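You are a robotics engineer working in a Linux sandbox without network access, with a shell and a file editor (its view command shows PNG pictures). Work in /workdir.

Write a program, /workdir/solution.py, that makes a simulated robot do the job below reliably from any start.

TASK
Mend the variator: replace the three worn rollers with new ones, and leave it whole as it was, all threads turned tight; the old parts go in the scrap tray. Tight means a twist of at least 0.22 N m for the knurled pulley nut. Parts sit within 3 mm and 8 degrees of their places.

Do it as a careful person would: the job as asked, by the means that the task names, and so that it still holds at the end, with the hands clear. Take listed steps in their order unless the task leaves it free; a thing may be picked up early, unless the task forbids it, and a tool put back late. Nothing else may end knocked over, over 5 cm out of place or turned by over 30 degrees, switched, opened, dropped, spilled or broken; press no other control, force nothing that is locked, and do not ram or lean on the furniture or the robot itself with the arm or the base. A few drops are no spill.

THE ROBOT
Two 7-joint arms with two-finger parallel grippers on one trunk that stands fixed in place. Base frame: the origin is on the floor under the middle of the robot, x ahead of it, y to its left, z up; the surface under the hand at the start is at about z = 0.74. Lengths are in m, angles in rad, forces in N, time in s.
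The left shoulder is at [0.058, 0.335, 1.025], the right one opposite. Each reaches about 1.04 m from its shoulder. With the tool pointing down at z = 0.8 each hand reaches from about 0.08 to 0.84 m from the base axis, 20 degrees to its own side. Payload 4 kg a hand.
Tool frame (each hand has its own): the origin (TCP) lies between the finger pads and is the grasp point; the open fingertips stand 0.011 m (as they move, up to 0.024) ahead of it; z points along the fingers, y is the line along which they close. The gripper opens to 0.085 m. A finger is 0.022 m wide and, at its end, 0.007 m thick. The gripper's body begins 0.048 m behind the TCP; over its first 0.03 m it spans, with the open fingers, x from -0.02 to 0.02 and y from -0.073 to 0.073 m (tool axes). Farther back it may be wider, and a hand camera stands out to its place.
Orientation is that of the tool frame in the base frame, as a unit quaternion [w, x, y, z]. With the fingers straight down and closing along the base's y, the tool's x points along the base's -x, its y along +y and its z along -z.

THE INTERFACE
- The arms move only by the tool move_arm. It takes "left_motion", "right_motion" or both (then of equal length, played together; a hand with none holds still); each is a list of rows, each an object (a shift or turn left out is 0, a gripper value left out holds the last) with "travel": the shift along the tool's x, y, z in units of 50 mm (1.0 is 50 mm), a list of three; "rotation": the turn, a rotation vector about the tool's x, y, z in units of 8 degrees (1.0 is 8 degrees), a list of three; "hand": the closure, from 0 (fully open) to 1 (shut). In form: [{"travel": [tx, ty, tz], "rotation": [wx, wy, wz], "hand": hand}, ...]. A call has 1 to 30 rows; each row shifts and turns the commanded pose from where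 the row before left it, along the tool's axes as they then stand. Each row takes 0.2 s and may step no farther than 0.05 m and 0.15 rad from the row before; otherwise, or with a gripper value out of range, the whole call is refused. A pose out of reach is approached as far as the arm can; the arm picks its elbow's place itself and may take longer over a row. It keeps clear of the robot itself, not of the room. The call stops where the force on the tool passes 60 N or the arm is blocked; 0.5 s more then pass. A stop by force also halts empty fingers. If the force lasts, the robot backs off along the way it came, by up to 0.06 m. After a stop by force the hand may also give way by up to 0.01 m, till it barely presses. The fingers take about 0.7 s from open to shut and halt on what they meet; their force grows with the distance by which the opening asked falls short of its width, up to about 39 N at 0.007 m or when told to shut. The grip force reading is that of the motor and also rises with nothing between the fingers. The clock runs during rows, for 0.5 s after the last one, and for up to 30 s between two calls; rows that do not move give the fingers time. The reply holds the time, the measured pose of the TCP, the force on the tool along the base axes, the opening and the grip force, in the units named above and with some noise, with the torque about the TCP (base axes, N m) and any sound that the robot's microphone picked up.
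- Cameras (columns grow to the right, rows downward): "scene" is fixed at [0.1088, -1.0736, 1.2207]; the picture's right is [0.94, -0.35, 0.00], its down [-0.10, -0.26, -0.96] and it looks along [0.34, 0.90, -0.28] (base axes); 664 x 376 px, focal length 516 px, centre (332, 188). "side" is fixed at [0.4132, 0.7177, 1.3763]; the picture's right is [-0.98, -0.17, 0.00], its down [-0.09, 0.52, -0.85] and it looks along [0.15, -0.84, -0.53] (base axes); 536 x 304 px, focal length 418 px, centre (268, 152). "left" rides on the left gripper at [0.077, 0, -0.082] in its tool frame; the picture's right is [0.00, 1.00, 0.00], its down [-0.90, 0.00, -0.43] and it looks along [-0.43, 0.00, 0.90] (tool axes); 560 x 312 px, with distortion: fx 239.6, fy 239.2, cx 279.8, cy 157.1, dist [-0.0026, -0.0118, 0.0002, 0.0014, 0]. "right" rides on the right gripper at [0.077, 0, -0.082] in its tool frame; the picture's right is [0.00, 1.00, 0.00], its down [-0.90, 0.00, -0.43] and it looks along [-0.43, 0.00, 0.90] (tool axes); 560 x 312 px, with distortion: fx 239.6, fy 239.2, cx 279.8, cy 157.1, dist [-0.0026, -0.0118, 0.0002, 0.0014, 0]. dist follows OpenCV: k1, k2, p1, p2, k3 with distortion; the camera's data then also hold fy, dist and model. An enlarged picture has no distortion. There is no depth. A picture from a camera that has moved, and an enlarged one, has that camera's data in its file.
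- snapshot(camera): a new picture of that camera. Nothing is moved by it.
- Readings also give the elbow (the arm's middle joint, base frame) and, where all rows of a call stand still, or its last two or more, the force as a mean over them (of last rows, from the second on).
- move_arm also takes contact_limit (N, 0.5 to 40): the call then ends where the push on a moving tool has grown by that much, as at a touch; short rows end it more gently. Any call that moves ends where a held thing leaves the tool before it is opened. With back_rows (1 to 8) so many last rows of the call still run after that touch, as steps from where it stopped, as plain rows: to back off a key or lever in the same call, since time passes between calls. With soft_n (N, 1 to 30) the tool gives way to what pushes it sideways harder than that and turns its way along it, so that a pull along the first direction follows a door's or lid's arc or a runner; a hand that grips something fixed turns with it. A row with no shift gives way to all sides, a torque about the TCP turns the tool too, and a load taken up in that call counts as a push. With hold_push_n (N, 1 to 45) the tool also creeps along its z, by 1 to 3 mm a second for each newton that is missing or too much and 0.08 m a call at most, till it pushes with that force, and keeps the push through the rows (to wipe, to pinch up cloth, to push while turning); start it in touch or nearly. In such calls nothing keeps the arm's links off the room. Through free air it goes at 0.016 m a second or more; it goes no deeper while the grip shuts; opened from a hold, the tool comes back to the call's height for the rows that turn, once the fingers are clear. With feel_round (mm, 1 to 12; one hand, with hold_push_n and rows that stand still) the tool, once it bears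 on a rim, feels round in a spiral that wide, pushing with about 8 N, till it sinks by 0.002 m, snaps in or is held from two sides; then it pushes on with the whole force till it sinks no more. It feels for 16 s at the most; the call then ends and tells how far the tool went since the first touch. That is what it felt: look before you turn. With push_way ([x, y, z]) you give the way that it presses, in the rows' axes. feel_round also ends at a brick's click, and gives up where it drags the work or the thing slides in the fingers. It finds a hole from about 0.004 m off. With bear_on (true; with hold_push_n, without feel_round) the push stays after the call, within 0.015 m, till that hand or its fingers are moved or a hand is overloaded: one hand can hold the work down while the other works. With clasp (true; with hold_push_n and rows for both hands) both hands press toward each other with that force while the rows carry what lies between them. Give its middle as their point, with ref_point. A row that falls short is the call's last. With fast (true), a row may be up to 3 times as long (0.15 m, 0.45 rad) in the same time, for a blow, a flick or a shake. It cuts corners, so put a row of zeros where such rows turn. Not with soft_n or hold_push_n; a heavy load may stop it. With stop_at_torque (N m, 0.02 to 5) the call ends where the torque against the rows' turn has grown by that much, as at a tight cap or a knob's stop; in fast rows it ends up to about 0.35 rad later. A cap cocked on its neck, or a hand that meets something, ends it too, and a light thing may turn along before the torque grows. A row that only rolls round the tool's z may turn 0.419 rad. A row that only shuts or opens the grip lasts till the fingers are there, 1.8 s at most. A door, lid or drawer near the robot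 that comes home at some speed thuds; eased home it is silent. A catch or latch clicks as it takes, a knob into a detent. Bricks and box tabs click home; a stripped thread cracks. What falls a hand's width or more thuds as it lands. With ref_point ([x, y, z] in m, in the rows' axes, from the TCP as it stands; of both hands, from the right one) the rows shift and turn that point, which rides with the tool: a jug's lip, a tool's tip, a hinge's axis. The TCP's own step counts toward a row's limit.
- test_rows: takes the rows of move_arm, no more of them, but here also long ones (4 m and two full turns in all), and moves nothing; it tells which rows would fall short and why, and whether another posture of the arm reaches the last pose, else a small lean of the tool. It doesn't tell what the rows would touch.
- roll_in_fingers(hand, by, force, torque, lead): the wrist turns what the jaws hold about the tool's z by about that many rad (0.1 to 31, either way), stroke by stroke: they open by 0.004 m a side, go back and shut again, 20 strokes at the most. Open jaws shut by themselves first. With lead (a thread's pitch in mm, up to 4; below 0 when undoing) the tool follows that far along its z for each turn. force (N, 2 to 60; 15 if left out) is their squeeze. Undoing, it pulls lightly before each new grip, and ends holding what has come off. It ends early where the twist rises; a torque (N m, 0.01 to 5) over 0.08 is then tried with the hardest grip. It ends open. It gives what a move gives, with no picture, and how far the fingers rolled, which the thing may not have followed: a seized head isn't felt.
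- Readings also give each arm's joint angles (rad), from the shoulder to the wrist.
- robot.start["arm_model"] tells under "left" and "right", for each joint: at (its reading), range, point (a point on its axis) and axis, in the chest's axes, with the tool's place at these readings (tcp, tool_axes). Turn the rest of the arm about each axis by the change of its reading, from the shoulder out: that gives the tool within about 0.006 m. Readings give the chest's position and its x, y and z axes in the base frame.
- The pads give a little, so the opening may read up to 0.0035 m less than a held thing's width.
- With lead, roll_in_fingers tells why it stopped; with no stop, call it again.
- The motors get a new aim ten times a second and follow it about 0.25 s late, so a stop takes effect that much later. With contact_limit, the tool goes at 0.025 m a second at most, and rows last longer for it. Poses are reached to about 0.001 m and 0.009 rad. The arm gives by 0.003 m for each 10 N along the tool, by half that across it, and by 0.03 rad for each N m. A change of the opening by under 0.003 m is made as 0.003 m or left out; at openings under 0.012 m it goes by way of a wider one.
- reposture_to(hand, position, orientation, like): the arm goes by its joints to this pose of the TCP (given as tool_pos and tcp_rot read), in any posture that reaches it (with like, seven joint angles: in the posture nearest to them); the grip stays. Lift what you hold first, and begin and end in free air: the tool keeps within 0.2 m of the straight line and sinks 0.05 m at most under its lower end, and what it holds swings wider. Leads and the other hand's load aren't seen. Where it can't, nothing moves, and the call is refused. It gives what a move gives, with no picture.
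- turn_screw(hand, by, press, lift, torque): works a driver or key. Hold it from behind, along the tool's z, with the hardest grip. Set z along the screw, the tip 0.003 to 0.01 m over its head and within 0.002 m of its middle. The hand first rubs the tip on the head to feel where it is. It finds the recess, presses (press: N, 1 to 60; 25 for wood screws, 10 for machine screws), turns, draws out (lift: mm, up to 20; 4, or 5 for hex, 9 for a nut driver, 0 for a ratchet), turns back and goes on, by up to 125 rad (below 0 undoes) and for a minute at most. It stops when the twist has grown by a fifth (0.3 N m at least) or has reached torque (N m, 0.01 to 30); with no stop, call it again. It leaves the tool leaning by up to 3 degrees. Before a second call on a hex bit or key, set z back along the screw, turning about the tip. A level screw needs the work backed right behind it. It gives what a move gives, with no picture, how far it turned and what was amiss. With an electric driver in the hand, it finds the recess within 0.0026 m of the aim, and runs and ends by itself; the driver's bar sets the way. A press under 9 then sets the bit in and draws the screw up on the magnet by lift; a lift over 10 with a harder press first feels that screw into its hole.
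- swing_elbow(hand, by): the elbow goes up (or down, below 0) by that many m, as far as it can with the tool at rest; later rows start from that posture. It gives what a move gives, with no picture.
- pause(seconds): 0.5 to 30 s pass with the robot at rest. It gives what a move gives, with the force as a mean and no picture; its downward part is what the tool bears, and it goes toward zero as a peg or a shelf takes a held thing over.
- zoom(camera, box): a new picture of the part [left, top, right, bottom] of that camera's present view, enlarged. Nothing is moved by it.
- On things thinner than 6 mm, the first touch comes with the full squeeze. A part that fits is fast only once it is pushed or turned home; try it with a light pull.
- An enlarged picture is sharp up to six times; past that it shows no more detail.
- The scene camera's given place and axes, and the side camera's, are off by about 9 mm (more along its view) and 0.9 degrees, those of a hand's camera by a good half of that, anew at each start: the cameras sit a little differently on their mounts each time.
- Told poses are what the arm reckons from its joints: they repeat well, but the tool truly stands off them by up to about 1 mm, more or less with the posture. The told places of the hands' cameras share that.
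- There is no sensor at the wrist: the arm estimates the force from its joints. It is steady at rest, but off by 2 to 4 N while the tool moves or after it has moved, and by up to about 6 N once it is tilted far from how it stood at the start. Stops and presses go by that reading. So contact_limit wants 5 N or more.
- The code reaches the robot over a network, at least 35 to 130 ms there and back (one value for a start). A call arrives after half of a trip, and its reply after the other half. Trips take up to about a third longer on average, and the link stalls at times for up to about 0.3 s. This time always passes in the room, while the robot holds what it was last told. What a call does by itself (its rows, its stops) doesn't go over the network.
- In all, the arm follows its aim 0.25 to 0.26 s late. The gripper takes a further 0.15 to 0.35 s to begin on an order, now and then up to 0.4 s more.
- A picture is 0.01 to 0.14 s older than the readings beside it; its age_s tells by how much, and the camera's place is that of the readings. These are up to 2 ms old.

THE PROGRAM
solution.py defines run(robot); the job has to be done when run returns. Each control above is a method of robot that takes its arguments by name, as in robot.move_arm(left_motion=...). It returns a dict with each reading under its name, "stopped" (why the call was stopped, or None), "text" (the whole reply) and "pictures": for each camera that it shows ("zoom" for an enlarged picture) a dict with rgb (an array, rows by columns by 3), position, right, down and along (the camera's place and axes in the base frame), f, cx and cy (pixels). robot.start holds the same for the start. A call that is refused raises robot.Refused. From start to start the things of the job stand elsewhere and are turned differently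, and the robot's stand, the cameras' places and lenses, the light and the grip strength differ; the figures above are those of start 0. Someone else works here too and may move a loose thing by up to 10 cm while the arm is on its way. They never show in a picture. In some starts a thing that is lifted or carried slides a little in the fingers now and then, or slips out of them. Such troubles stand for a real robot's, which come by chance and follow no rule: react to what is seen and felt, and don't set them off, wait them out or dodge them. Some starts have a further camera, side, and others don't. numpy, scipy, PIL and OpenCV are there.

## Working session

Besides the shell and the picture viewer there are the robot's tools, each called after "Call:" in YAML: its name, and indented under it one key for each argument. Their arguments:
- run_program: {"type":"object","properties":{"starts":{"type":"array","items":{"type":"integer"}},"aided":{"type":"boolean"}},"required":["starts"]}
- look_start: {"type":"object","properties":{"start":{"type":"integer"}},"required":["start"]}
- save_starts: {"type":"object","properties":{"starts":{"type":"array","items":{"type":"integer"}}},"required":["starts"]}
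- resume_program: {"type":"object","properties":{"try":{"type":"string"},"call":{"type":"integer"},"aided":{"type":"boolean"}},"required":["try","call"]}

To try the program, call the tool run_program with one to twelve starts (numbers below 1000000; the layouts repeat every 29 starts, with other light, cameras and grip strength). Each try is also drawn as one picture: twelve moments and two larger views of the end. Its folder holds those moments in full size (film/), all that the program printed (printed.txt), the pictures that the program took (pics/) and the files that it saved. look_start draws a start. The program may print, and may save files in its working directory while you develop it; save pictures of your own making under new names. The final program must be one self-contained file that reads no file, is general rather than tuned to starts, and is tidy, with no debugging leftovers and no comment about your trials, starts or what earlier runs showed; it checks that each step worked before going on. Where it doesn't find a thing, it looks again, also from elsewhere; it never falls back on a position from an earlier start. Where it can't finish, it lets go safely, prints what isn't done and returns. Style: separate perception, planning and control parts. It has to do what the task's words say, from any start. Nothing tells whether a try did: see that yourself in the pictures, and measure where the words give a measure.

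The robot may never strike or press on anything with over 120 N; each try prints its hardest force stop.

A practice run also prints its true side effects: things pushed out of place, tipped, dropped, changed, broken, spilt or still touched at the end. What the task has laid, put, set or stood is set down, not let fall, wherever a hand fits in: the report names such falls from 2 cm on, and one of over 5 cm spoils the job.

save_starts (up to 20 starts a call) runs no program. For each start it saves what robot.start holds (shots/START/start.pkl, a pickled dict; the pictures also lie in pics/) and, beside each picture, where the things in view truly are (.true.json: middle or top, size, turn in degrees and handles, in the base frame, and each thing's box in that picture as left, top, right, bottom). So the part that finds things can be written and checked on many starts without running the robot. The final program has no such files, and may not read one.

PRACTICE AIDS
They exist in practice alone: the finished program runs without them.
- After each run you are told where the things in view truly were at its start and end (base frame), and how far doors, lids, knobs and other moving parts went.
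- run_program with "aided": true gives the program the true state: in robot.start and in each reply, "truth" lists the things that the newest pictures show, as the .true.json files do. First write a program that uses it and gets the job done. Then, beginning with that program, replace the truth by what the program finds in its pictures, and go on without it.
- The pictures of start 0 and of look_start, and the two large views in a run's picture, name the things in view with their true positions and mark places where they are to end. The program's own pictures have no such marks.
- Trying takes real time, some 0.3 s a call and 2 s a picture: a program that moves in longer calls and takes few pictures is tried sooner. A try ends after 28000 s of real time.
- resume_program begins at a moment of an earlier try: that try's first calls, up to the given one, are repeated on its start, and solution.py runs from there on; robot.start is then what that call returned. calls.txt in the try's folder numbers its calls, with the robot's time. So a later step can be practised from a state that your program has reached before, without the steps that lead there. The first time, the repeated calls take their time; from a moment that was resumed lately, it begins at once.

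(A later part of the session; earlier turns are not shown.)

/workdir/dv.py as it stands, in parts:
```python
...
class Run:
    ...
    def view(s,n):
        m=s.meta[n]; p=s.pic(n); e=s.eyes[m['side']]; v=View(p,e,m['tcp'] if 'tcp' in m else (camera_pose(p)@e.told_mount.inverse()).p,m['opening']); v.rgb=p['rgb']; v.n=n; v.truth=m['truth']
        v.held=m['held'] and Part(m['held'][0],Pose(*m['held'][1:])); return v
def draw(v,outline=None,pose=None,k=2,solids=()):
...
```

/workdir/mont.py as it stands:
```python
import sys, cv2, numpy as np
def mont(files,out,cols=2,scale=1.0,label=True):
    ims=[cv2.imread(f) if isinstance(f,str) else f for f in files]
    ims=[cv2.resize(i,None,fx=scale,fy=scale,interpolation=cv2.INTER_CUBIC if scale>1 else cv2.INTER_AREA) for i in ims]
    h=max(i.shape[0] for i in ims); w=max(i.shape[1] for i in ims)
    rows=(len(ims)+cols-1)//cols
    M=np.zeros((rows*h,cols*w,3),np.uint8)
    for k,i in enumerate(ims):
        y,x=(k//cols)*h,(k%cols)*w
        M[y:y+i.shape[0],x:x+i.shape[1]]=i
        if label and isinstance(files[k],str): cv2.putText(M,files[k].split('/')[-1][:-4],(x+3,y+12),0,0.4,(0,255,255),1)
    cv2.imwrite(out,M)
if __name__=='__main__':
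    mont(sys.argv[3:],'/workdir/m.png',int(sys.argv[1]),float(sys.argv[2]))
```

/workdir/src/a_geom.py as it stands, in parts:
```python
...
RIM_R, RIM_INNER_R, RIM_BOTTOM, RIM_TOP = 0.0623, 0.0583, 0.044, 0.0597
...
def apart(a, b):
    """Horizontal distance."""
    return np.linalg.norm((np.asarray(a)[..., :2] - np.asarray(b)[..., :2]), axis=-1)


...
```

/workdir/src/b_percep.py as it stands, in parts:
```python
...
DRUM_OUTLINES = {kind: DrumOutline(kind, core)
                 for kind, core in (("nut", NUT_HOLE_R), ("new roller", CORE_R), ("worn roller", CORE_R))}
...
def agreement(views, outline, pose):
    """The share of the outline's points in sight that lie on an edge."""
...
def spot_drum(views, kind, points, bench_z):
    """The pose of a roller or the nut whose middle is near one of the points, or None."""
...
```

```bash
cd /workdir && ls runs/046_start136 | head -20; grep -n "" runs/046_start136/log.txt | wc -l; cat lg.sh; grep -n -i -E "start_nut|tighten|not on the shaft|note_fallen|find_missing|lift_nut" runs/046_start136/log.txt | head -40
```

```text
calls.txt
film
film.png
log.txt
map.png
pics
printed.txt
solution.py
views.pkl
353
#!/bin/bash
# lg.sh run from to [pattern]
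awk -v a=$2 -v b=$3 '$1+0>=a && $1+0<=b' runs/$1/log.txt | grep -E "${4:-.}" | sed -E 's/ zaxis\[[^]]*\]//g; s/ \([0-9.]+s\)//; s/  +/ /g; s/ left//; s/0\.([0-9]{3})/.\1/g' | cut -c1-${W:-170}
72: 271.6 #53   lift_nut 
76: 277.3 #57   lift_nut -> False 
79: 286.9 #58   lift_nut 
84: 291.6 #62   lift_nut -> True 
160: 419.4 #143 start_nut 
171: 438.2 #154 tighten_nut 
175: 439.2 #156   !! TROUBLE hover_over the nut is not on the shaft 
178: 439.2 #156 find_missing nut
185: 444.0 #160 tighten_nut 
189: 449.0 #162   !! TROUBLE hover_over the nut is not on the shaft 
192: 449.0 #162 find_missing nut
199: 453.9 #166 tighten_nut 
203: 458.9 #168   !! TROUBLE hover_over the nut is not on the shaft 
206: 458.9 #168 find_missing nut
213: 463.8 #172 tighten_nut 
217: 468.8 #174   !! TROUBLE hover_over the nut is not on the shaft 
220: 468.8 #174 find_missing nut
227: 473.7 #178 tighten_nut 
231: 478.6 #180   !! TROUBLE hover_over the nut is not on the shaft 
234: 478.6 #180 find_missing nut
241: 483.5 #184 tighten_nut 
245: 488.4 #186   !! TROUBLE hover_over the nut is not on the shaft 
248: 488.4 #186 find_missing nut
255: 493.3 #190 tighten_nut 
259: 498.2 #192   !! TROUBLE hover_over the nut is not on the shaft 
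262: 498.2 #192 find_missing nut
269: 503.1 #196 tighten_nut 
273: 508.1 #198   !! TROUBLE hover_over the nut is not on the shaft 
276: 508.1 #198 find_missing nut
283: 513.0 #202 tighten_nut 
287: 518.0 #204   !! TROUBLE hover_over the nut is not on the shaft 
290: 518.0 #204 find_missing nut
297: 522.9 #208 tighten_nut 
301: 527.9 #210   !! TROUBLE hover_over the nut is not on the shaft 
304: 527.9 #210 find_missing nut
311: 532.8 #214 tighten_nut 
315: 537.7 #216   !! TROUBLE hover_over the nut is not on the shaft 
318: 537.7 #216 find_missing nut
325: 542.6 #220 tighten_nut 
329: 547.3 #222   !! TROUBLE hover_over the nut is not on the shaft 
```

```bash
cd /workdir && cat src/z_dev.py; cat src/a_geom.py | sed -n 1,271p
```

```text
# ---- development tracing ----
import pickle as _pickle, time as _time, traceback as _tb, functools as _ft
np.set_printoptions(precision=4, suppress=True, linewidth=200)
STOP_AFTER = None
_S = {"t": 0.0, "depth": 0, "truth": {}, "n": 0, "job": None, "views": [], "brief": []}
_LOG = open("log.txt", "w")
EXPERIMENT = None


def _fmt(x):
    if isinstance(x, Pose):
        return f"P({x.p[0]:.4f},{x.p[1]:.4f},{x.p[2]:.4f}|y{np.degrees(x.yaw):.1f} zaxis{np.round(x.R[:, 2], 3)})"
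    if isinstance(x, Part):
        return f"{x.kind}:{_fmt(x.pose)}"
    if isinstance(x, Hand):
        return x.side
    if isinstance(x, Grasp):
        return f"G({_fmt(x.tool)} o{x.opening:.3f} w{x.width:.3f})"
    if isinstance(x, View):
        return f"V{getattr(x, 'number', '?')}"
    if isinstance(x, (float, np.floating)):
        return f"{x:.4f}"
    if isinstance(x, (list, tuple)):
        return "[" + ", ".join(_fmt(v) for v in x[:6]) + "]"
    if callable(x) or isinstance(x, (Job, Planner, Outline, Scene)):
        return "."
    return "mask" if isinstance(x, np.ndarray) and x.size > 50 else str(x)


def _log(*a):
    _LOG.write((f"{_S['t']:6.1f} #{_S['n']:<4d}" + " " * _S["depth"] + " ".join(map(str, a))).replace(" zaxis[0. 0. 1.]", "").replace(" zaxis[ 0.  0. -1.]", "").replace(" -> None", "") + "\n")
    _LOG.flush()
    if a[0] in ("!! TROUBLE", "CRASH", "END"):
        _S["brief"].append(f"{_S['t']:.0f}s " + " ".join(map(str, a)).replace("!! TROUBLE ", "")[-200:])


def _trace(owner, name, enter=True, after=None):
    fn = owner[name] if isinstance(owner, dict) else getattr(owner, name)

    @_ft.wraps(fn)
    def wrapper(*a, **k):
        args = " ".join(s for s in map(_fmt, a) if s != ".")
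        if enter:
            _log(name, args)
        _S["depth"] += 1
        t0 = _time.process_time()
        try:
            out = fn(*a, **k)
        except Trouble as e:
            if not getattr(e, "logged", False):
                _log("!! TROUBLE", name, e, _S.get("shut", "") if name == "grip" else "")
                e.logged = True
            raise
        except RECKONING_ERRORS as e:
            if not getattr(e, "logged", False):
                _log("CRASH", _tb.format_exc())
                e.logged = True
            raise
        finally:
            _S["depth"] -= 1
        if not enter:
            _log(name, args, "->", _fmt(out), after(out, *a) if after else "", f"({_time.process_time() - t0:.1f}s)")
        elif out is not None or after:
            _log(name, "->", _fmt(out), after(out, *a) if after else "")
        if name == STOP_AFTER:
            raise SystemExit
        return out
    if isinstance(owner, dict):
        owner[name] = wrapper
    else:
        setattr(owner, name, wrapper)


_TRUE = {"new roller": "blue roller", "worn roller": "worn roller", "nut": "knurled pulley nut", "plate": "ramp plate"}


def _true(kind, p):
    c = [t for t in _S["truth"].get(_TRUE[kind], [])]
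    if not c:
        return ""
    t = min(c, key=lambda t: np.linalg.norm(np.array(t["centre"]) - p))
    dz = {"nut": 0.007, "plate": 0.0085}.get(kind, 0)
    return f"TRUE err_mm {np.round((p + dz * UP - t['centre']) * 1000, 1)} yaw {t['yaw']} tilt {t['tilt']}"


class _Spy:
    def __init__(self, robot):
        self._r = robot

    def __getattr__(self, name):
        a = getattr(self._r, name)
        if name in ("start", "Refused") or not callable(a):
            return a

        def call(**k):
            r = a(**k)
            _S["n"] += 1
            _S["t"] = r.get("time", _S["t"])
            if name == "move_arm" and [m for key, m in k.items() if key.endswith("_motion")][0][0].get("hand") == 1.0:
                _S["shut"] = r[[key for key in k if key.endswith("_motion")][0][:-6] + "grip_width"]
            if "truth" in r:
                _S["truth"] = {}
                for t in r["truth"]:
                    if "centre" in t:
                        _S["truth"].setdefault(t["name"], []).append(t)
            extra = [l for l in r["text"].split("\n") if name != "zoom"
                     and not l.startswith(("left_", "right_", "chest", "time", "truth")) and "joints allow" not in l and "as much as was asked" not in l]
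            if extra:
                _log("  >>", name, extra)
            if name == "zoom":
                _S["last_pic"] = r["pictures"]["zoom"]
            return r
        return call


_look = Hand.look


def _look2(self, *a, **k):
    v = _look(self, *a, **k)
    v.number = _S["n"]
    _S["views"].append(dict(n=_S["n"], tcp=self.told.p, side=self.side, opening=self.opening, held=self.held and (self.held.kind, self.held.pose.p, self.held.pose.R),
                            error=(self.eye.error.p, self.eye.error.R), fingers=self.eye.fingers.p, cal=self.eye.calibrated, truth=_S["truth"]))
    return v


Hand.look = _look2
_h = lambda out, h, *a: f"at {_fmt(h.tool)} tw{h.twist:.2f}/{h.reach.twist(h.tool):.2f} o{h.opening:.4f} F{h.readings[h.side + '_contact_force']}"
for _n in [n for n in vars(Job) if not n.startswith("_") and n not in ("run", "renewed", "over_axis", "missing", "next_step", "step_with", "undone", "forget")]:
    _trace(Job, _n)
_trace(Hand, "travel", False, _h)
_play, _arrive = Hand.play, Hand.arrive


def _play2(self, poses, **k):
    out = _play(self, poses, **k)
    _S.setdefault("errs", []).append(np.round(poses[-1].local(self.tool.p) * 1000, 1) if poses else None)
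    return out


def _arrive2(self, goal, *a):
    _S["errs"] = []
    _arrive(self, goal, *a)
    _log("arrive", _fmt(goal), "errs", *_S["errs"])


INJECT = {}
HELPER = False
_send, _play3 = Hand.send, _play2


def _play4(self, poses, **k):
    if INJECT and self.held and not k:
        rng = _S.setdefault("rng", np.random.default_rng(int(abs(self.robot.start["right_tool_pos"][0]) * 1e4) + INJECT["seed"]))
        if not hasattr(self.held, "doom"):
            self.held.doom = rng.random() < INJECT[self.held.kind] and _S.get("drops", 0) < INJECT["most"] and (INJECT.get("near", 0.1) if rng.random() < INJECT.get("share", 0.8) else 9)
        near = [i for i, p in enumerate(poses[:27]) if INJECT.get("from", -1) < apart(p.p, _S["job"].scene.variator.p) < self.held.doom]
        if near and len(poses) > 8:
            _S["drop_row"], _S["drops"] = int(rng.choice(near)), _S.get("drops", 0) + 1
    return _play3(self, poses, **k)


def _send2(self, rows, **k):
    i = _S.pop("drop_row", None)
    if i is not None:
        rows = rows[:i + 3]
        rows[i]["hand"] = 1 - (self.opening + 0.012) / FULL_OPENING
        self.robot.move_arm(**{self.side + "_motion": rows})
        self.robot.pause(seconds=2)
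        t = _S["truth"].get(_TRUE[self.held.kind], [])
        _log("DROP", self.held.kind, "row", i, "variator", _S["job"].scene.variator.p, [(x["centre"], x["tilt"]) for x in t])
        rows, k = [{"hand": 1.0}, {}], {}
    return _send(self, rows, **k)


Hand.play, Hand.arrive, Hand.send = _play4, _arrive2, _send2
for _n in ("grip", "spin", "swing_over", "feel_in", "press_and_turn", "pull"):
    _trace(Hand, _n, False, _h)
_trace(Hand, "touch", False, lambda o, h, g, *a: f"err_mm {np.round(g.local(h.tool.p) * 1000, 1)} F{h.readings[h.side + '_contact_force']}")
_G = globals()
_trace(_G, "spot_variator", False)
_trace(_G, "sight_variator", False, lambda o, v, ol, g: f"agree {agreement([v], ol, o):.2f}")
_trace(_G, "calibrate", False, lambda o, vs, ol, ss: f"eye {vs[0].eye.error.p * 1000} {rotation_vector(vs[0].eye.error.R)} " + _true("nut", o[0].p + NUT_SEAT * UP))
_trace(_G, "on_axis", False, lambda o, v, k, s: f"agree {agreement([v], FLAT_OUTLINES[k], o):.2f} " + _true(k, o.p) if o else "")
_trace(_G, "locate", False, lambda o, p, *a: _true(p.kind, o.p) if o else "")
_trace(_G, "locate_again", False, lambda o, p, *a: _true(p.kind, o.p) if o else "")
_trace(_G, "locate_held", False, lambda o, p, v: _true(p.kind, v.tool(o.p)) if o else "")
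_trace(_G, "slot_contents", False)
_trace(_G, "sight_fingers", False)
_trace(_G, "spot_plate", False)
_trace(_G, "match_plate", False, lambda o, vs, *a: f"agree {agreement(vs, PLATE_OUTLINE, o):.2f} " + _true("plate", o.p) if o else "")
_trace(_G, "spot_drum", False, lambda o, vs, k, *a: _true(k, o.p) if o else "")
_trace(Scene, "note_in_place", False)
_trace(_G, "looks_free", False)
_trace(Scene, "note", False, lambda o, s, v, *a: f"tray {_fmt(s.tray)} leaflet {s.leaflet and _fmt(s.leaflet.pose(-s.leaflet.half * [1, 0, 1]))} " + " ".join(f"{p.kind[0:3]}{np.round(p.pose.p[:2], 3)}" for p in s.parts))
_ends, _any = Planner.ends_grasp, Planner.any_grasp


def _barred(self, part):
    job = _S["job"]
    if HELPER and self is job.hand.plan and part.kind == "new roller":
        far = _S.setdefault("far", min(job.scene.loose("new roller"), key=lambda p: apart(p.middle, job.helper.reach.shoulder)).middle)
        return apart(far, part.middle) < 0.015


Planner.ends_grasp = lambda self, part, *a: None if _barred(self, part) else _ends(self, part, *a)
Planner.any_grasp = lambda self, part: None if _barred(self, part) else _any(self, part)
_trace(Planner, "any_grasp", False)
_trace(Planner, "pinch", False)
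_trace(Planner, "laying_spot", False)
_run, _init = run, Job.__init__


def _init2(self, robot):
    _init(self, robot)
    _S["job"] = self


Job.__init__ = _init2


def run(robot):
    try:
        (EXPERIMENT or _run)(_Spy(robot))
        _log("END")
    except SystemExit:
        _log("STOPPED EARLY")
    except Exception:
        _log("CRASH", _tb.format_exc())
    job = _S["job"]
    s = job.scene
    cv2.imwrite("map.png", np.stack([s.bare, s.seen, s.cradles], -1).astype(np.uint8) * 255)
    _pickle.dump(dict(views=_S["views"], eyes={h.side: dict(mount=(h.eye.told_mount.p, h.eye.told_mount.R), colour=h.eye.bench_colour, f=h.eye.f, centre=h.eye.centre, size=h.eye.size) for h in job.hands},
                      variator=s.variator and (s.variator.p, s.variator.R)), open("views.pkl", "wb"))
    print("; ".join(_S["brief"][:4] + _S["brief"][4:][-2:]))
"""Mend the variator: take off nut and ramp plate, swap the worn rollers for new ones, close it up tight.

The file has five parts: geometry, perception, planning, control and the job itself.
Lengths are in metres, angles in radians, forces in newtons.
"""
from collections import Counter
from contextlib import suppress
from dataclasses import dataclass, replace
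from functools import lru_cache
from itertools import product

import cv2
import numpy as np
from scipy import ndimage
from scipy.spatial.transform import Rotation

# ======================================================================================
# Geometry: the shapes of the parts and of the hand
# ======================================================================================

BENCH_Z = 0.74

# The variator. Its frame lies in the middle of its foot, with x toward a guide post.
FOOT_HALF, FOOT_TOP = 0.070, 0.009
BOLT_AT, BOLT_R, BOLT_TOP = 0.0596, 0.0051, 0.014
RIM_R, RIM_INNER_R, RIM_BOTTOM, RIM_TOP = 0.0623, 0.0583, 0.044, 0.0597
WALL_INNER, WALL_OUTER, WALL_TOP = 0.0097, 0.0127, 0.059
BOSS_R, BOSS_TOP = 0.013, 0.074
SHAFT_R, STUD_R, STUD_TOP = 0.008, 0.005, 0.1035
POST_AT, POST_TOP = 0.055, 0.083
POST_ANGLES = np.radians([0, 120, 240])
SLOT_ANGLES = np.radians([30, 90, 150, 210, 270, 330])
SLOT_AT, SLOT_Z = 0.038, 0.0614

# The ramp plate and the nut. Their frames lie in the middle of their undersides.
PLATE_R, PLATE_TOP = 0.0575, 0.003
SLIDE_FROM, SLIDE_TO, SLIDE_HALF, SLIDE_TOP = 0.0444, 0.058, 0.0076, 0.0053
NOTCH_FROM, NOTCH_HALF = 0.0487, 0.0068
HUB_R, BORE_R, HUB_TOP = 0.0157, 0.0085, 0.017
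NUT_R, NUT_HOLE_R, NUT_TOP = 0.0168, 0.00635, 0.014
NUT_SEAT = BOSS_TOP + HUB_TOP
THREAD_PITCH, THREAD_LENGTH = 0.00125, 0.008

# A roller's frame lies in its middle, with z along its axis.
ROLLER_R, ROLLER_HALF, CORE_R = 0.0115, 0.009, 0.0073
TRAY_HALF, TRAY_TOP, TRAY_FLOOR = np.array([0.065, 0.045]), 0.028, 0.004
CRADLE_TOP = 0.010
LEAFLET_SLOPE = np.radians(57)

FULL_OPENING = 0.085
UP = np.array([0.0, 0.0, 1.0])
FINGERS_DOWN = np.diag([-1.0, 1.0, -1.0])


class Trouble(Exception):
    """A step did not work."""


class FellShort(Trouble):
    """An arm did not get to where it was sent."""


def rotation(vector):
    return cv2.Rodrigues(np.array(vector, float))[0]


def rotation_vector(matrix):
    return Rotation.from_matrix(matrix).as_rotvec()


def unit(vector):
    return vector / np.linalg.norm(vector, axis=-1, keepdims=True)


def heading(angle):
    return np.array([np.cos(angle), np.sin(angle), 0.0])


def bearing(vector):
    return np.arctan2(vector[1], vector[0])


def wrapped(angle, period=2 * np.pi):
    return (angle + period / 2) % period - period / 2


def apart(a, b):
    """Horizontal distance."""
    return np.linalg.norm((np.asarray(a)[..., :2] - np.asarray(b)[..., :2]), axis=-1)


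def attitude(yaw):
    """The tool pointing down, turned by yaw."""
    return rotation(yaw * UP) @ FINGERS_DOWN


def tilt_and_yaw(matrix):
    """Splits a tool attitude into the shortest tilt from straight down and a yaw."""
    axis = np.cross(-UP, matrix[:, 2])
    size = np.linalg.norm(axis)
    tilt = axis * (np.arctan2(size, -matrix[2, 2]) / size) if size > 1e-9 else axis
    return tilt, bearing(-(rotation(-tilt) @ matrix)[:, 0])


class Pose:
    """A place p and an attitude R."""

    def __init__(self, p=(0, 0, 0), R=None):
        self.p = np.array(p, float)
        self.R = np.eye(3) if R is None else R

    @classmethod
    def upright(cls, p, yaw=0.0):
        return cls(p, rotation(yaw * UP))

    @property
    def yaw(self):
        return bearing(self.R[:, 0])

    @property
    def tilt(self):
        """The angle of z from the vertical, either way up."""
        return np.arccos(min(1.0, abs(self.R[2, 2])))

    def __call__(self, points):
        return np.asarray(points, float) @ self.R.T + self.p

    def __matmul__(self, other):
        return Pose(self(other.p), self.R @ other.R)

    def local(self, points):
        return (np.asarray(points, float) - self.p) @ self.R

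    def inverse(self):
        return Pose(-self.p @ self.R, self.R.T)

    def shifted(self, shift):
        return Pose(self.p + shift, self.R)

    def nudged(self, step, axes=np.eye(3)):
        """Shifted by step[:3] and turned by step[3:], both taken along the given axes."""
        return Pose(self.p + axes @ step[:3], rotation(axes @ step[3:]) @ self.R)


@dataclass
class Solid:
    """A box, or with is_round a cylinder about its z."""
    pose: Pose
    half: np.ndarray
    is_round: bool = False

    @classmethod
    def box(cls, low, high):
        low, high = np.array(low, float), np.array(high, float)
        return cls(Pose((low + high) / 2), abs(high - low) / 2)

    @classmethod
    def drum(cls, radius, bottom, top):
        return cls(Pose((bottom + top) / 2 * UP), np.array([radius, radius, (top - bottom) / 2]), True)

    def at(self, frame):
        return Solid(frame @ self.pose, self.half, self.is_round)

    def gap(self, points):
        """Distance from the surface, below zero inside."""
        q = abs(self.pose.local(points))
        if self.is_round:
            q = np.stack([np.hypot(q[:, 0], q[:, 1]), q[:, 2]], 1) - self.half[1:]
        else:
            q = q - self.half

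    def corners(self, margin=0.0):
        if self.is_round:
            shape = [heading(a) + z * UP for z in (-1, 1) for a in np.arange(32) * np.pi / 16]
        else:
            shape = list(product((-1, 1), repeat=3))
        return self.pose(np.array(shape) * (self.half + margin))

    def skin(self, spacing):
        """Points spread over the surface."""
        if self.is_round:
            return self.corners()
        sides = [np.linspace(-1, 1, int(2 * h / spacing) + 2) for h in self.half]
        grid = np.array(list(product(*sides)))
        return self.pose(grid[abs(grid).max(1) > 0.999] * self.half)


def placed(solids, frame):
    return [solid.at(frame) for solid in solids]


ROLLER_SOLID = Solid.drum(ROLLER_R, -ROLLER_HALF, ROLLER_HALF)
TRAY_SOLID = Solid.box([*-TRAY_HALF, 0], [*TRAY_HALF, TRAY_TOP])
TRAY_WALLS = [Solid.box([*(s * (TRAY_HALF - 0.004) * w - TRAY_HALF * (1 - w)), 0],
                        [*(s * TRAY_HALF * w + TRAY_HALF * (1 - w)), TRAY_TOP])
              for s in (-1, 1) for w in np.eye(2)]
PART_SOLIDS = {
    "new roller": [ROLLER_SOLID],
    "worn roller": [ROLLER_SOLID],
    "nut": [Solid.drum(NUT_R, 0, NUT_TOP)],
    "plate": [Solid.drum(PLATE_R + 0.001, 0, SLIDE_TOP), Solid.drum(HUB_R, 0, HUB_TOP)],
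}
FLAT_KINDS = ("plate", "nut")
WIDTH = {"new roller": 2 * ROLLER_HALF, "worn roller": 2 * ROLLER_HALF, "nut": 2 * NUT_R, "plate": 2 * HUB_R}
SIZE = {"new roller": 0.015, "worn roller": 0.015, "nut": NUT_R, "plate": PLATE_R}
VARIATOR_SOLIDS = [
    Solid.box([-FOOT_HALF, -FOOT_HALF, 0], [FOOT_HALF, FOOT_HALF, FOOT_TOP]),
    Solid.drum(0.02, 0, RIM_BOTTOM),
    Solid.drum(RIM_R, RIM_BOTTOM, RIM_TOP),
    Solid.drum(BOSS_R, RIM_TOP, BOSS_TOP),
    Solid.drum(SHAFT_R, BOSS_TOP, STUD_TOP),
    *[Solid.drum(0.006, 0, BOLT_TOP).at(Pose([x * BOLT_AT, y * BOLT_AT, 0])) for x, y in product((-1, 1), repeat=2)],
    *[Solid.box([POST_AT - 0.005, -0.0035, RIM_TOP], [POST_AT + 0.006, 0.0035, POST_TOP]).at(Pose.upright([0, 0, 0], a))
      for a in POST_ANGLES],
]
ROBOT_SOLIDS = [
    Solid.drum(0.045, BENCH_Z, 1.6).at(Pose([-0.06, 0, 0])),
    *[solid.at(Pose([0.06, y, 0])) for y in (-0.335, 0.335)
      for solid in (Solid.drum(0.06, BENCH_Z, 0.9), Solid.drum(0.075, 0.9, 1.15))],
]


def fingertip(opening):
    """How far the fingertips stand ahead of the TCP: the fingers swing on links."""
    return np.sqrt(0.057 ** 2 - (opening / 2 - 0.0055) ** 2) - 0.0326


def finger_solids(opening):
    """Pads, their backs, knuckles, links and palm, in the tool frame."""
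    tip, y = fingertip(opening), opening / 2
    solids = [Solid.box([-0.02, -0.043, -0.08], [0.02, 0.043, -0.048])]
    for s in (-1, 1):
        solids += [Solid.box([-0.011, s * y, tip - 0.038], [0.011, s * (y + 0.0075), tip]),
                   Solid.box([-0.0075, s * (y + 0.0075), tip - 0.04], [0.0075, s * (y + 0.0135), tip - 0.005]),
                   Solid.box([-0.015, s * y, tip - 0.058], [0.015, s * (y + 0.031), tip - 0.038]),
                   Solid.box([-0.02, s * min(y, 0.02), -0.056], [0.02, s * (y + 0.018), tip - 0.058]),
                   Solid.box([-0.014, s * 0.02, -0.056], [0.014, s * min(y + 0.041, 0.075), tip - 0.058]),
                   Solid.box([-0.014, s * 0.02, -0.098], [0.014, s * max(0.068, y + 0.031), -0.056])]
    return solids


@lru_cache(maxsize=None)
def hand_points(opening):
    """Points on the whole hand, with its camera and wrist, in the tool frame."""
    rest = [Solid.box([-0.06, -0.018, -0.127], [-0.037, 0.018, -0.087]),
            Solid.box([0.069, -0.014, -0.124], [0.104, 0.014, -0.089]),
            Solid.box([0.04, -0.045, -0.175], [0.078, 0.045, -0.145]),
            Solid.drum(0.038, -0.11, -0.08), Solid.drum(0.046, -0.2, -0.145)]
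    return np.vstack([s.skin(0.007 if s.pose.p[2] > -0.03 else 0.012) for s in finger_solids(opening) + rest])


@dataclass(eq=False)
class Part:
    """A loose part: a key of PART_SOLIDS and where it is."""
    kind: str
    pose: Pose

    @property
    def solids(self):
        return placed(PART_SOLIDS[self.kind], self.pose)

    @property
    def middle(self):
        return self.solids[0].pose.p

    @property
    def points(self):
        return np.vstack([solid.corners() for solid in self.solids])
```

```bash
cd /workdir && W=260 ./lg.sh 046_start136 395 460; ls runs/046_start136/pics | tail -40
```

```text
 398.3 #129 take_loose nut:P(.6123,.2952,.7404|y-150.1)
 398.3 #129 fetch nut:P(.6123,.2952,.7404|y-150.1)
 398.3 #129 measure nut:P(.6123,.2952,.7404|y-150.1)
 399.8 #130 inspect [.6123 .2952 .7474]
 402.6 #131 travel P(.5922,.2750,.8496|y44.9) at P(.5926,.2752,.8496|y44.7) tw3.94/4.03 o.0468 F[0.5, 0.0, -1.2]
 402.6 #132 note V132 [] tray P(.6293,-.1044,.7400|y79.2) leaflet [.8051 .0802 0.74 ] new[ .513 -.013] new[.488 0.08 ] new[ .407 -.122] nut[.612 .295]
 402.6 #132 two_views [.6123 .2952 .7474] .0368
 403.8 #133 travel P(.5922,.2750,.8496|y44.9) at P(.5923,.2755,.8495|y45.2) tw3.94/4.04 o.0468 F[0.5, 0.0, -1.4]
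 407.5 #135 travel P(.5952,.3180,.8496|y-53.2) at P(.5941,.3177,.8493|y-53.3) tw2.43/2.25 o.0468 F[0.4, 0.0, -0.8]
 407.5 #136 two_views -> [V134, V136] 
 407.5 #136 locate nut:P(.6123,.2952,.7404|y-150.1) [V134, V136] .7400 -> P(.6119,.2944,.7398|y-150.1) 
 407.5 #136 take nut:P(.6119,.2944,.7398|y-150.1) G(P(.6119,.2944,.7661|y-0.0) o.047 w.034)
 410.1 #137 travel P(.6119,.2944,.8111|y-0.0) at P(.6126,.2944,.8105|y0.0) tw3.23/3.20 o.0468 F[-0.4, 0.9, 2.0]
 410.1 #138 locate_again nut:P(.6119,.2944,.7398|y-150.1) V138 -> P(.6113,.2944,.7398|y-150.1) 
 413.6 #140 arrive P(.6113,.2944,.7911|y-0.0) errs [-0.6 -0.4 -0.1] [ 0.7 0.4 -0.5]
 416.0 #141 touch P(.6113,.2944,.7661|y-0.0) .0030 -> False err_mm [-0.5 0.5 -0.4] F[1.3, -1.3, 0.4]
 417.8 #142 grip nut:P(.6113,.2944,.7398|y-150.1) G(P(.6113,.2944,.7661|y-0.0) o.047 w.034) at P(.6107,.2940,.7664|y-0.1) tw3.24/3.22 o.0335 F[1.4, -1.0, 0.5]
 419.4 #143 start_nut 
 419.4 #143 lower_on_shaft .0080 .0080 .0020
 422.4 #144 travel P(.6090,.0602,.9026|y-26.5) at P(.6092,.0604,.9007|y-26.3) tw3.20/3.14 o.0335 F[0.3, 0.9, -2.6]
 422.4 #144 check_hold
 422.4 #145 locate_held nut:P(.0006,-.0003,.0266|y150.0) V145 -> P(-.0015,.0000,.0273|y150.0) TRUE err_mm [-2.2 1. -1.6] yaw 26.0 tilt 180
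 422.4 #145 check_hold -> True 
 425.7 #147 arrive P(.6099,.0602,.8744|y-26.3) errs [ 0.6 0. -0.3] [-0.7 0.5 -0.3]
 430.3 #150 touch P(.6099,.0602,.8644|y-26.3) -> False err_mm [ 1.2 -0.5 -4.5] F[-1.4, -0.5, 5.3]
 434.4 #151 >> move_arm ['the tool went since the first touch: [-.0001, -.0006, -.0067]', 'stopped in row 3 (left hand): it sank and bears again, or is held from two sides; the commanded pose is now the measured one']
 435.4 #152 feel_in at P(.6111,.0595,.8622|y-26.5) tw3.21/3.14 o.0316 F[1.6, 0.6, 0.4]
 435.4 #152 lower_on_shaft -> P(.6099,.0602,.8664|y-26.3) 
 438.2 #154 tighten_nut 
 438.2 #154 hover_over nut
 439.2 #155 travel P(.6097,.0603,.9023|y-26.5) at P(.6093,.0603,.9021|y-26.5) tw3.20/3.14 o.0468 F[-0.1, 0.7, -0.3]
 439.2 #156 on_axis V156 nut P(.6097,.0603,.8310|y-0.1) 
 439.2 #156 !! TROUBLE hover_over the nut is not on the shaft 
 439.2 #156 recover False
 439.2 #156 rest right
 439.2 #156 find_missing nut
 439.2 #156 two_views [.6097 .0603 .814 ] .0768 .0700
 440.3 #157 travel P(.5842,.0729,.9162|y-26.5) at P(.5845,.0736,.9169|y-26.3) tw3.21/3.15 o.0468 F[1.2, -1.5, -0.4]
 444.0 #159 travel P(.6259,.0838,.9162|y-124.7) at P(.6256,.0834,.9149|y-124.9) tw1.60/1.38 o.0468 F[-2.5, 1.4, 0.8]
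 444.0 #160 two_views -> [V158, V160] 
 444.0 #160 spot_drum [V158, V160] nut mask .7400 -> P(.6100,.0601,.8388|y8.4) TRUE err_mm [-2. 1.1 0.8] yaw 44.0 tilt 161
 444.0 #160 note_in_place nut:P(.6100,.0601,.8388|y8.4) -> True 
 444.0 #160 tighten_nut 
 444.0 #160 hover_over nut
 449.0 #161 travel P(.6097,.0603,.9023|y-26.5) at P(.6098,.0602,.9030|y-26.7) tw3.19/3.14 o.0468 F[1.7, -0.2, -0.4]
 449.0 #162 on_axis V162 nut P(.6097,.0603,.8310|y-0.1) 
 449.0 #162 !! TROUBLE hover_over the nut is not on the shaft 
 449.0 #162 recover False
 449.0 #162 rest right
 449.0 #162 find_missing nut
 449.0 #162 two_views [.6097 .0603 .814 ] .0768 .0700
 450.2 #163 travel P(.5842,.0729,.9162|y-26.5) at P(.5844,.0729,.9159|y-26.7) tw3.20/3.14 o.0468 F[1.6, -0.1, -0.1]
 453.9 #165 travel P(.6259,.0838,.9162|y-124.7) at P(.6260,.0838,.9159|y-124.6) tw1.60/1.38 o.0468 F[-1.7, -0.9, 0.7]
 453.9 #166 two_views -> [V164, V166] 
 453.9 #166 spot_drum [V164, V166] nut mask .7400 -> P(.6098,.0596,.8390|y-1.6) TRUE err_mm [-2.2 0.6 1. ] yaw 44.0 tilt 161
 453.9 #166 note_in_place nut:P(.6098,.0596,.8390|y-1.6) -> True 
 453.9 #166 tighten_nut 
 453.9 #166 hover_over nut
 458.9 #167 travel P(.6097,.0603,.9023|y-26.5) at P(.6097,.0602,.9017|y-26.5) tw3.21/3.14 o.0468 F[0.3, 0.7, 0.7]
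 458.9 #168 on_axis V168 nut P(.6097,.0603,.8310|y-0.1) 
 458.9 #168 !! TROUBLE hover_over the nut is not on the shaft 
 458.9 #168 recover False
 458.9 #168 rest right
 458.9 #168 find_missing nut
 458.9 #168 two_views [.6097 .0603 .814 ] .0768 .0700
221_zoom.json
221_zoom.png
223_zoom.json
223_zoom.png
225_zoom.json
225_zoom.png
227_zoom.json
227_zoom.png
229_zoom.json
229_zoom.png
231_zoom.json
231_zoom.png
234_zoom.json
234_zoom.png
236_zoom.json
236_zoom.png
238_zoom.json
238_zoom.png
240_zoom.json
240_zoom.png
242_zoom.json
242_zoom.png
244_zoom.json
244_zoom.png
246_zoom.json
246_zoom.png
248_zoom.json
248_zoom.png
250_zoom.json
250_zoom.png
253_zoom.json
253_zoom.png
255_zoom.json
255_zoom.png
257_zoom.json
257_zoom.png
258_zoom.json
258_zoom.png
259_zoom.json
259_zoom.png
```

```bash
cd /workdir && ls runs/046_start136/pics | grep -E "^(145|156|158|160)_" ; python3 mont.py 2 1.0 runs/046_start136/pics/145_zoom.png runs/046_start136/pics/156_zoom.png runs/046_start136/pics/158_zoom.png runs/046_start136/pics/160_zoom.png
```

```text
[ WARN:0@0.006] global loadsave.cpp:275 findDecoder imread_('runs/046_start136/pics/145_zoom.png'): can't open/read file: check file path/integrity
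[ WARN:0@0.006] global loadsave.cpp:275 findDecoder imread_('runs/046_start136/pics/156_zoom.png'): can't open/read file: check file path/integrity
[ WARN:0@0.006] global loadsave.cpp:275 findDecoder imread_('runs/046_start136/pics/158_zoom.png'): can't open/read file: check file path/integrity
[ WARN:0@0.006] global loadsave.cpp:275 findDecoder imread_('runs/046_start136/pics/160_zoom.png'): can't open/read file: check file path/integrity
Traceback (most recent call last):
  File "/workdir/mont.py", line 14, in <module>
    mont(sys.argv[3:],'/workdir/m.png',int(sys.argv[1]),float(sys.argv[2]))
    ~~~~^^^^^^^^^^^^^^^^^^^^^^^^^^^^^^^^^^^^^^^^^^^^^^^^^^^^^^^^^^^^^^^^^^^
  File "/workdir/mont.py", line 4, in mont
    ims=[cv2.resize(i,None,fx=scale,fy=scale,interpolation=cv2.INTER_CUBIC if scale>1 else cv2.INTER_AREA) for i in ims]
         ~~~~~~~~~~^^^^^^^^^^^^^^^^^^^^^^^^^^^^^^^^^^^^^^^^^^^^^^^^^^^^^^^^^^^^^^^^^^^^^^^^^^^^^^^^^^^^^^^
cv2.error: OpenCV(4.12.0) /io/opencv/modules/imgproc/src/resize.cpp:4208: error: (-215:Assertion failed) !ssize.empty() in function 'resize'
```

View /workdir/m.png

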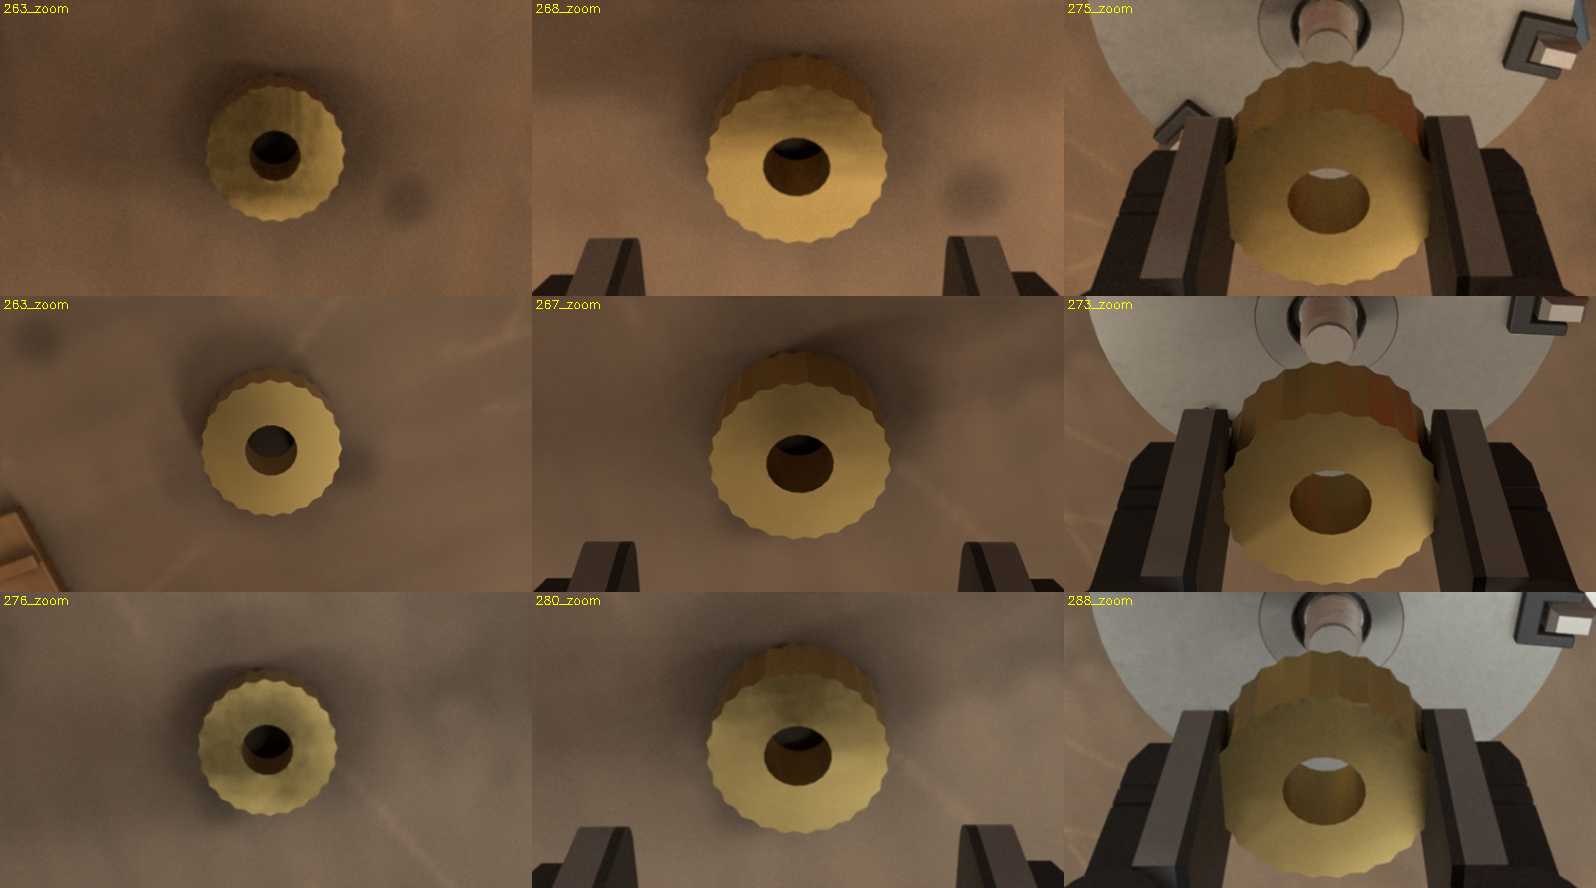

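```bash
cd /workdir && cat dv.py; ls runs/046_start136/pics | grep png | tr '\n' ' '
```

```text
# offline access to the views of a dev run
import pickle, json, sys
from mont import mont
exec(open('/workdir/src/a_geom.py').read()+open('/workdir/src/b_percep.py').read()+open('/workdir/src/c_plan.py').read())
np.set_printoptions(precision=4,suppress=True,linewidth=170)
class Run:
    def __init__(s,d):
        s.d='/workdir/runs/'+d; s.k=pickle.load(open(s.d+'/views.pkl','rb')); s.meta={v['n']:v for v in s.k['views']}
        s.eyes={}
        import glob; s.files=dict(zip([v['n'] for v in s.k['views']],sorted(glob.glob(s.d+'/pics/*_zoom.png'),key=lambda f:int(f.split('/')[-1].split('_')[0]))))
        for side,e in s.k['eyes'].items():
            eye=Eye.__new__(Eye); eye.told_mount=Pose(*e['mount']); eye.bench_colour=e['colour']; eye.f=e['f']; eye.centre=e['centre']; eye.size=e['size']; eye.calibrated=True
            last=[v for v in s.k['views'] if v['side']==side][-1]; eye.error=Pose(*last['error']); eye.fingers=Pose(last.get('fingers',[0,0,0])); s.eyes[side]=eye
        s.variator=Pose(*s.k['variator']) if s.k['variator'] else None
    def pic(s,n):
        j=json.load(open(s.files[n][:-3]+'json')); j=j.get('camera',j)
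        p={k:(np.array(v) if isinstance(v,list) else v) for k,v in j.items()}; p['rgb']=cv2.imread(s.files[n])[...,::-1]; return p
    def view(s,n):
        m=s.meta[n]; p=s.pic(n); e=s.eyes[m['side']]; v=View(p,e,m['tcp'] if 'tcp' in m else (camera_pose(p)@e.told_mount.inverse()).p,m['opening']); v.rgb=p['rgb']; v.n=n; v.truth=m['truth']
        v.held=m['held'] and Part(m['held'][0],Pose(*m['held'][1:])); return v
def draw(v,outline=None,pose=None,k=2,solids=()):
    im=cv2.resize(v.rgb[...,::-1].copy(),None,fx=k,fy=k,interpolation=cv2.INTER_CUBIC)
    if outline is not None:
        e=find_edges(v,outline,pose,3); px=v.project(pose(e[0])); err=((px-e[1])*e[2]).sum(1)
        tol=max(1.0,0.0004/v.pixel_size(pose.p))
        for p,g,x in zip(px,e[3],err): cv2.circle(im,tuple(((p+.5)*k-.5).round().astype(int).tolist()),1,(0,255,0) if g and abs(x)<tol else (0,0,255) if g else (255,0,255),-1)
    for so in solids: cv2.polylines(im,[cv2.convexHull(((v.project(so.corners())+.5)*k-.5).round().astype(np.int32))],True,(0,255,255),1)
    cv2.putText(im,str(v.n),(3,14),0,.5,(0,255,255),1)
    return im
000_left.png 000_right.png 000_scene.png 000_side.png 001_zoom.png 002_zoom.png 006_zoom.png 008_zoom.png 011_zoom.png 013_zoom.png 016_zoom.png 018_zoom.png 020_zoom.png 023_zoom.png 025_zoom.png 027_zoom.png 030_zoom.png 032_zoom.png 036_zoom.png 039_zoom.png 047_zoom.png 054_zoom.png 062_zoom.png 065_zoom.png 071_zoom.png 077_zoom.png 078_zoom.png 089_zoom.png 091_zoom.png 093_zoom.png 095_zoom.png 102_zoom.png 103_zoom.png 114_zoom.png 116_zoom.png 118_zoom.png 122_zoom.png 146_zoom.png 147_zoom.png 151_zoom.png 153_zoom.png 155_zoom.png 157_zoom.png 164_zoom.png 176_zoom.png 178_zoom.png 180_zoom.png 183_zoom.png 185_zoom.png 187_zoom.png 189_zoom.png 191_zoom.png 193_zoom.png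 195_zoom.png 197_zoom.png 200_zoom.png 202_zoom.png 204_zoom.png 206_zoom.png 208_zoom.png 210_zoom.png 212_zoom.png 214_zoom.png 217_zoom.png 219_zoom.png 221_zoom.png 223_zoom.png 225_zoom.png 227_zoom.png 229_zoom.png 231_zoom.png 234_zoom.png 236_zoom.png 238_zoom.png 240_zoom.png 242_zoom.png 244_zoom.png 246_zoom.png 248_zoom.png 250_zoom.png 253_zoom.png 255_zoom.png 257_zoom.png 258_zoom.png 259_zoom.png 
```

```bash
cd /workdir && cat > v_.py <<'E'
from dv import *
r=Run('046_start136')
ims=[]
for n in (145,156,158,160):
    v=r.view(n); ims.append(draw(v,k=1.4))
cv2.imwrite('m.png',np.vstack([np.hstack(ims[:2]),np.hstack(ims[2:])]))
for ns in ((158,160),(164,166)):
    vs=[r.view(n) for n in ns]
    side=np.arange(-RIM_R,RIM_R,0.0015)
    points=np.array(list(product(side,side,np.arange(0.06,0.115,0.002))))
    p=spot_drum(vs,'nut',r.variator(points[apart(points,[0,0])<RIM_R]),0.74)
    print(p.p,p.tilt,p.R[:,2],agreement(vs,DRUM_OUTLINES['nut'],p))
E
python3 v_.py
```

```text
Traceback (most recent call last):
  File "/workdir/v_.py", line 12, in <module>
    print(p.p,p.tilt,p.R[:,2],agreement(vs,DRUM_OUTLINES['nut'],p))
          ^^^
AttributeError: 'NoneType' object has no attribute 'p'
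```

View /workdir/m.png

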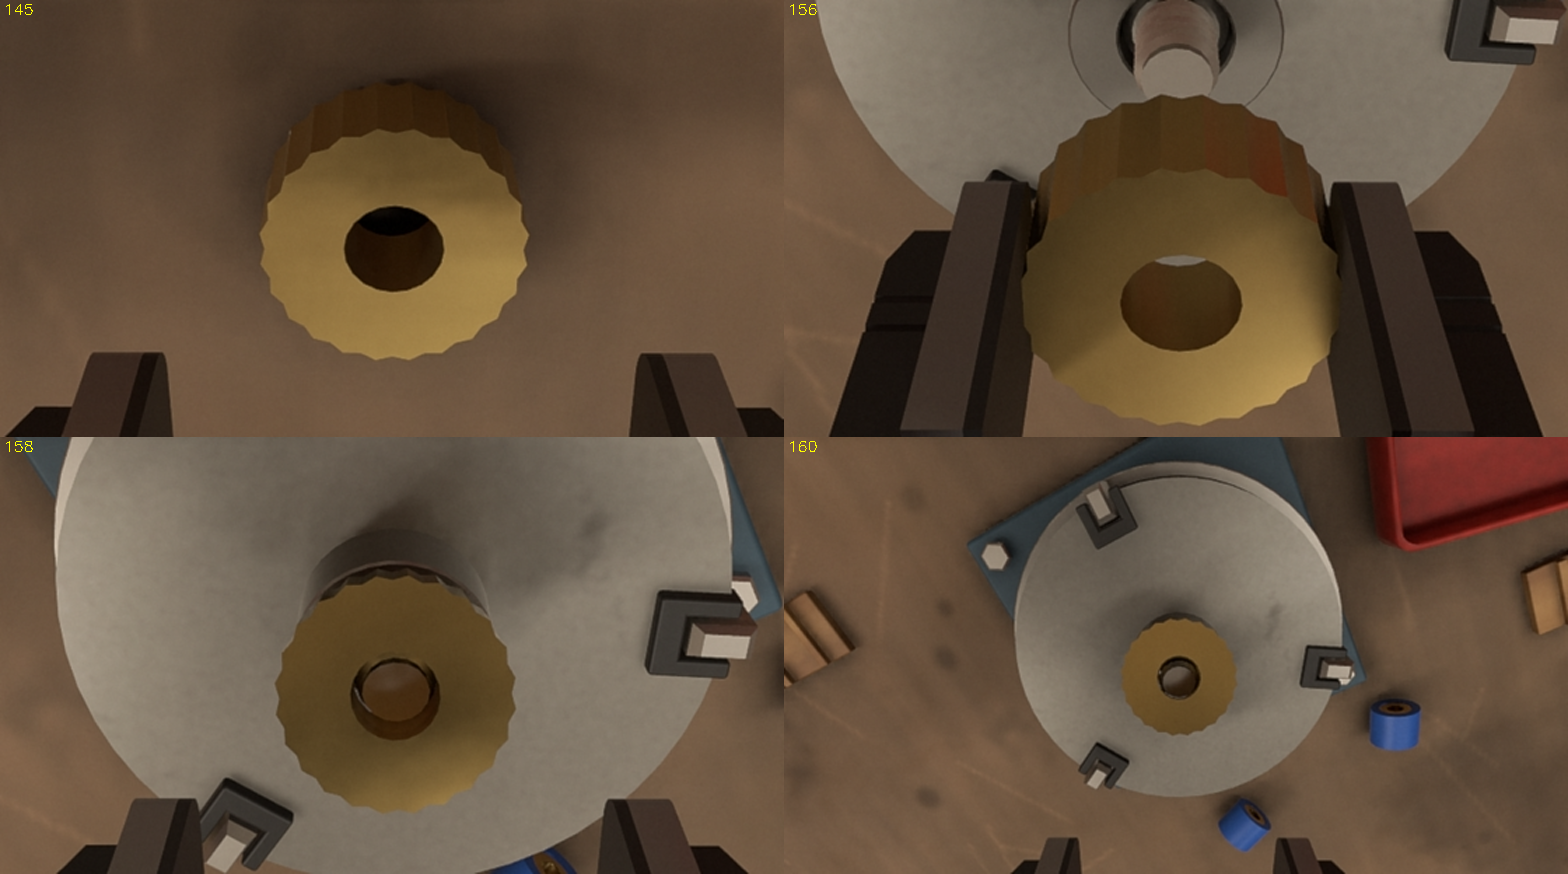

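```bash
cd /workdir && cat > v_.py <<'E'
from dv import *
import glob
r=Run('046_start136')
fs=sorted(glob.glob(r.d+'/pics/*_zoom.png'),key=lambda f:int(f.split('/')[-1].split('_')[0]))
fs=[f for f in fs if cv2.imread(f).shape[:2]==(312,560)]
print(len(fs),len(r.k['views']))
r.files=dict(zip([v['n'] for v in r.k['views']],fs))
for ns in ((158,160),(164,166),(170,172)):
    vs=[r.view(n) for n in ns]
    side=np.arange(-RIM_R,RIM_R,0.0015)
    points=np.array(list(product(side,side,np.arange(0.06,0.115,0.002))))
    p=spot_drum(vs,'nut',r.variator(points[apart(points,[0,0])<RIM_R]),0.74)
    print(p.p,p.tilt,p.R[:,2],agreement(vs,DRUM_OUTLINES['nut'],p))
E
python3 v_.py; grep -h -E "note_in_place" runs/*/log.txt | grep -E "nut|plate" | grep -v "P(0.6[01]..,0.0[56]" | head -20
```

```text
79 79
[0.61   0.0601 0.8388] 0.3407566011694233 [ 0.3029 -0.1412  0.9425] 0.9918032786885246
[0.6098 0.0596 0.839 ] 0.33137970593755334 [ 0.298  -0.1306  0.9456] 0.9916666666666667
[0.6098 0.0596 0.8389] 0.32852420167472174 [ 0.3001 -0.1186  0.9465] 0.9754098360655737
 983.7 #474  note_in_place [V472, V474] nut [0.6574 0.211  0.8229] -> True  (0.1s)
1023.4 #500  note_in_place [V498, V500] nut [0.6574 0.211  0.8229] -> True  (0.1s)
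1063.1 #526  note_in_place [V524, V526] nut [0.6574 0.2095 0.8269] -> True  (0.1s)
1124.5 #572  note_in_place [V570, V572] nut [0.6574 0.2095 0.8269] -> False  (0.1s)
 312.9 #77   note_in_place [V75, V77] nut [0.6582 0.1929 0.8258] -> False  (0.1s)
 337.3 #88   note_in_place plate:P(0.6664,0.0603,0.8081|y-29.7 zaxis[0.268 0.026 0.963]) -> False  (0.0s)
 356.4 #99   note_in_place plate:P(0.6667,0.0602,0.8085|y-33.2 zaxis[0.271 0.033 0.962]) -> False  (0.0s)
 338.8 #68   note_in_place nut:P(0.6129,0.1092,0.7406|y0.0) -> False  (0.0s)
 331.3 #86   note_in_place plate:P(0.6598,0.2100,0.8214|y2.4 zaxis[ 0.001 -0.002  1.   ]) -> False  (0.0s)
 287.9 #65   note_in_place nut:P(0.6588,0.1863,0.8251|y-3.6 zaxis[0.112 0.499 0.859]) -> False  (0.0s)
 325.2 #87   note_in_place plate:P(0.6096,0.2100,0.8224|y2.9 zaxis[ 0.001 -0.001  1.   ]) -> False  (0.0s)
 337.9 #86   note_in_place plate:P(0.6146,0.1075,0.8060|y-31.2 zaxis[ 0.011 -0.136  0.991]) -> False  (0.0s)
 354.6 #97   note_in_place plate:P(0.6113,0.1052,0.8066|y5.6 zaxis[ 0.004 -0.133  0.991]) -> False  (0.0s)
 299.5 #71   note_in_place nut:P(0.6551,0.1898,0.8247|y20.5 zaxis[-0.218  0.413  0.884]) -> False  (0.0s)
 677.8 #299  note_in_place plate:P(0.6603,0.1610,0.8226|y-5.5 zaxis[ 0.    -0.002  1.   ]) -> False  (0.0s)
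 329.5 #83   note_in_place plate:P(0.6603,0.1103,0.8222|y4.1 zaxis[-0.001 -0.001  1.   ]) -> False  (0.0s)
 311.0 #72   note_in_place nut:P(0.6078,0.1344,0.8257|y-1.4 zaxis[-0.124  0.518  0.846]) -> False  (0.0s)
 713.2 #322  note_in_place nut:P(0.6452,0.1596,0.7398|y0.0) -> False  (0.0s)
 755.7 #330  note_in_place nut:P(0.6818,0.1118,0.8242|y-2.3 zaxis[-0.48   0.028  0.877]) -> False  (0.0s)
 770.0 #330  note_in_place nut:P(0.5562,0.0104,0.8159|y0.8 zaxis[-0.01  -0.006  1.   ]) -> False  (0.0s)
```

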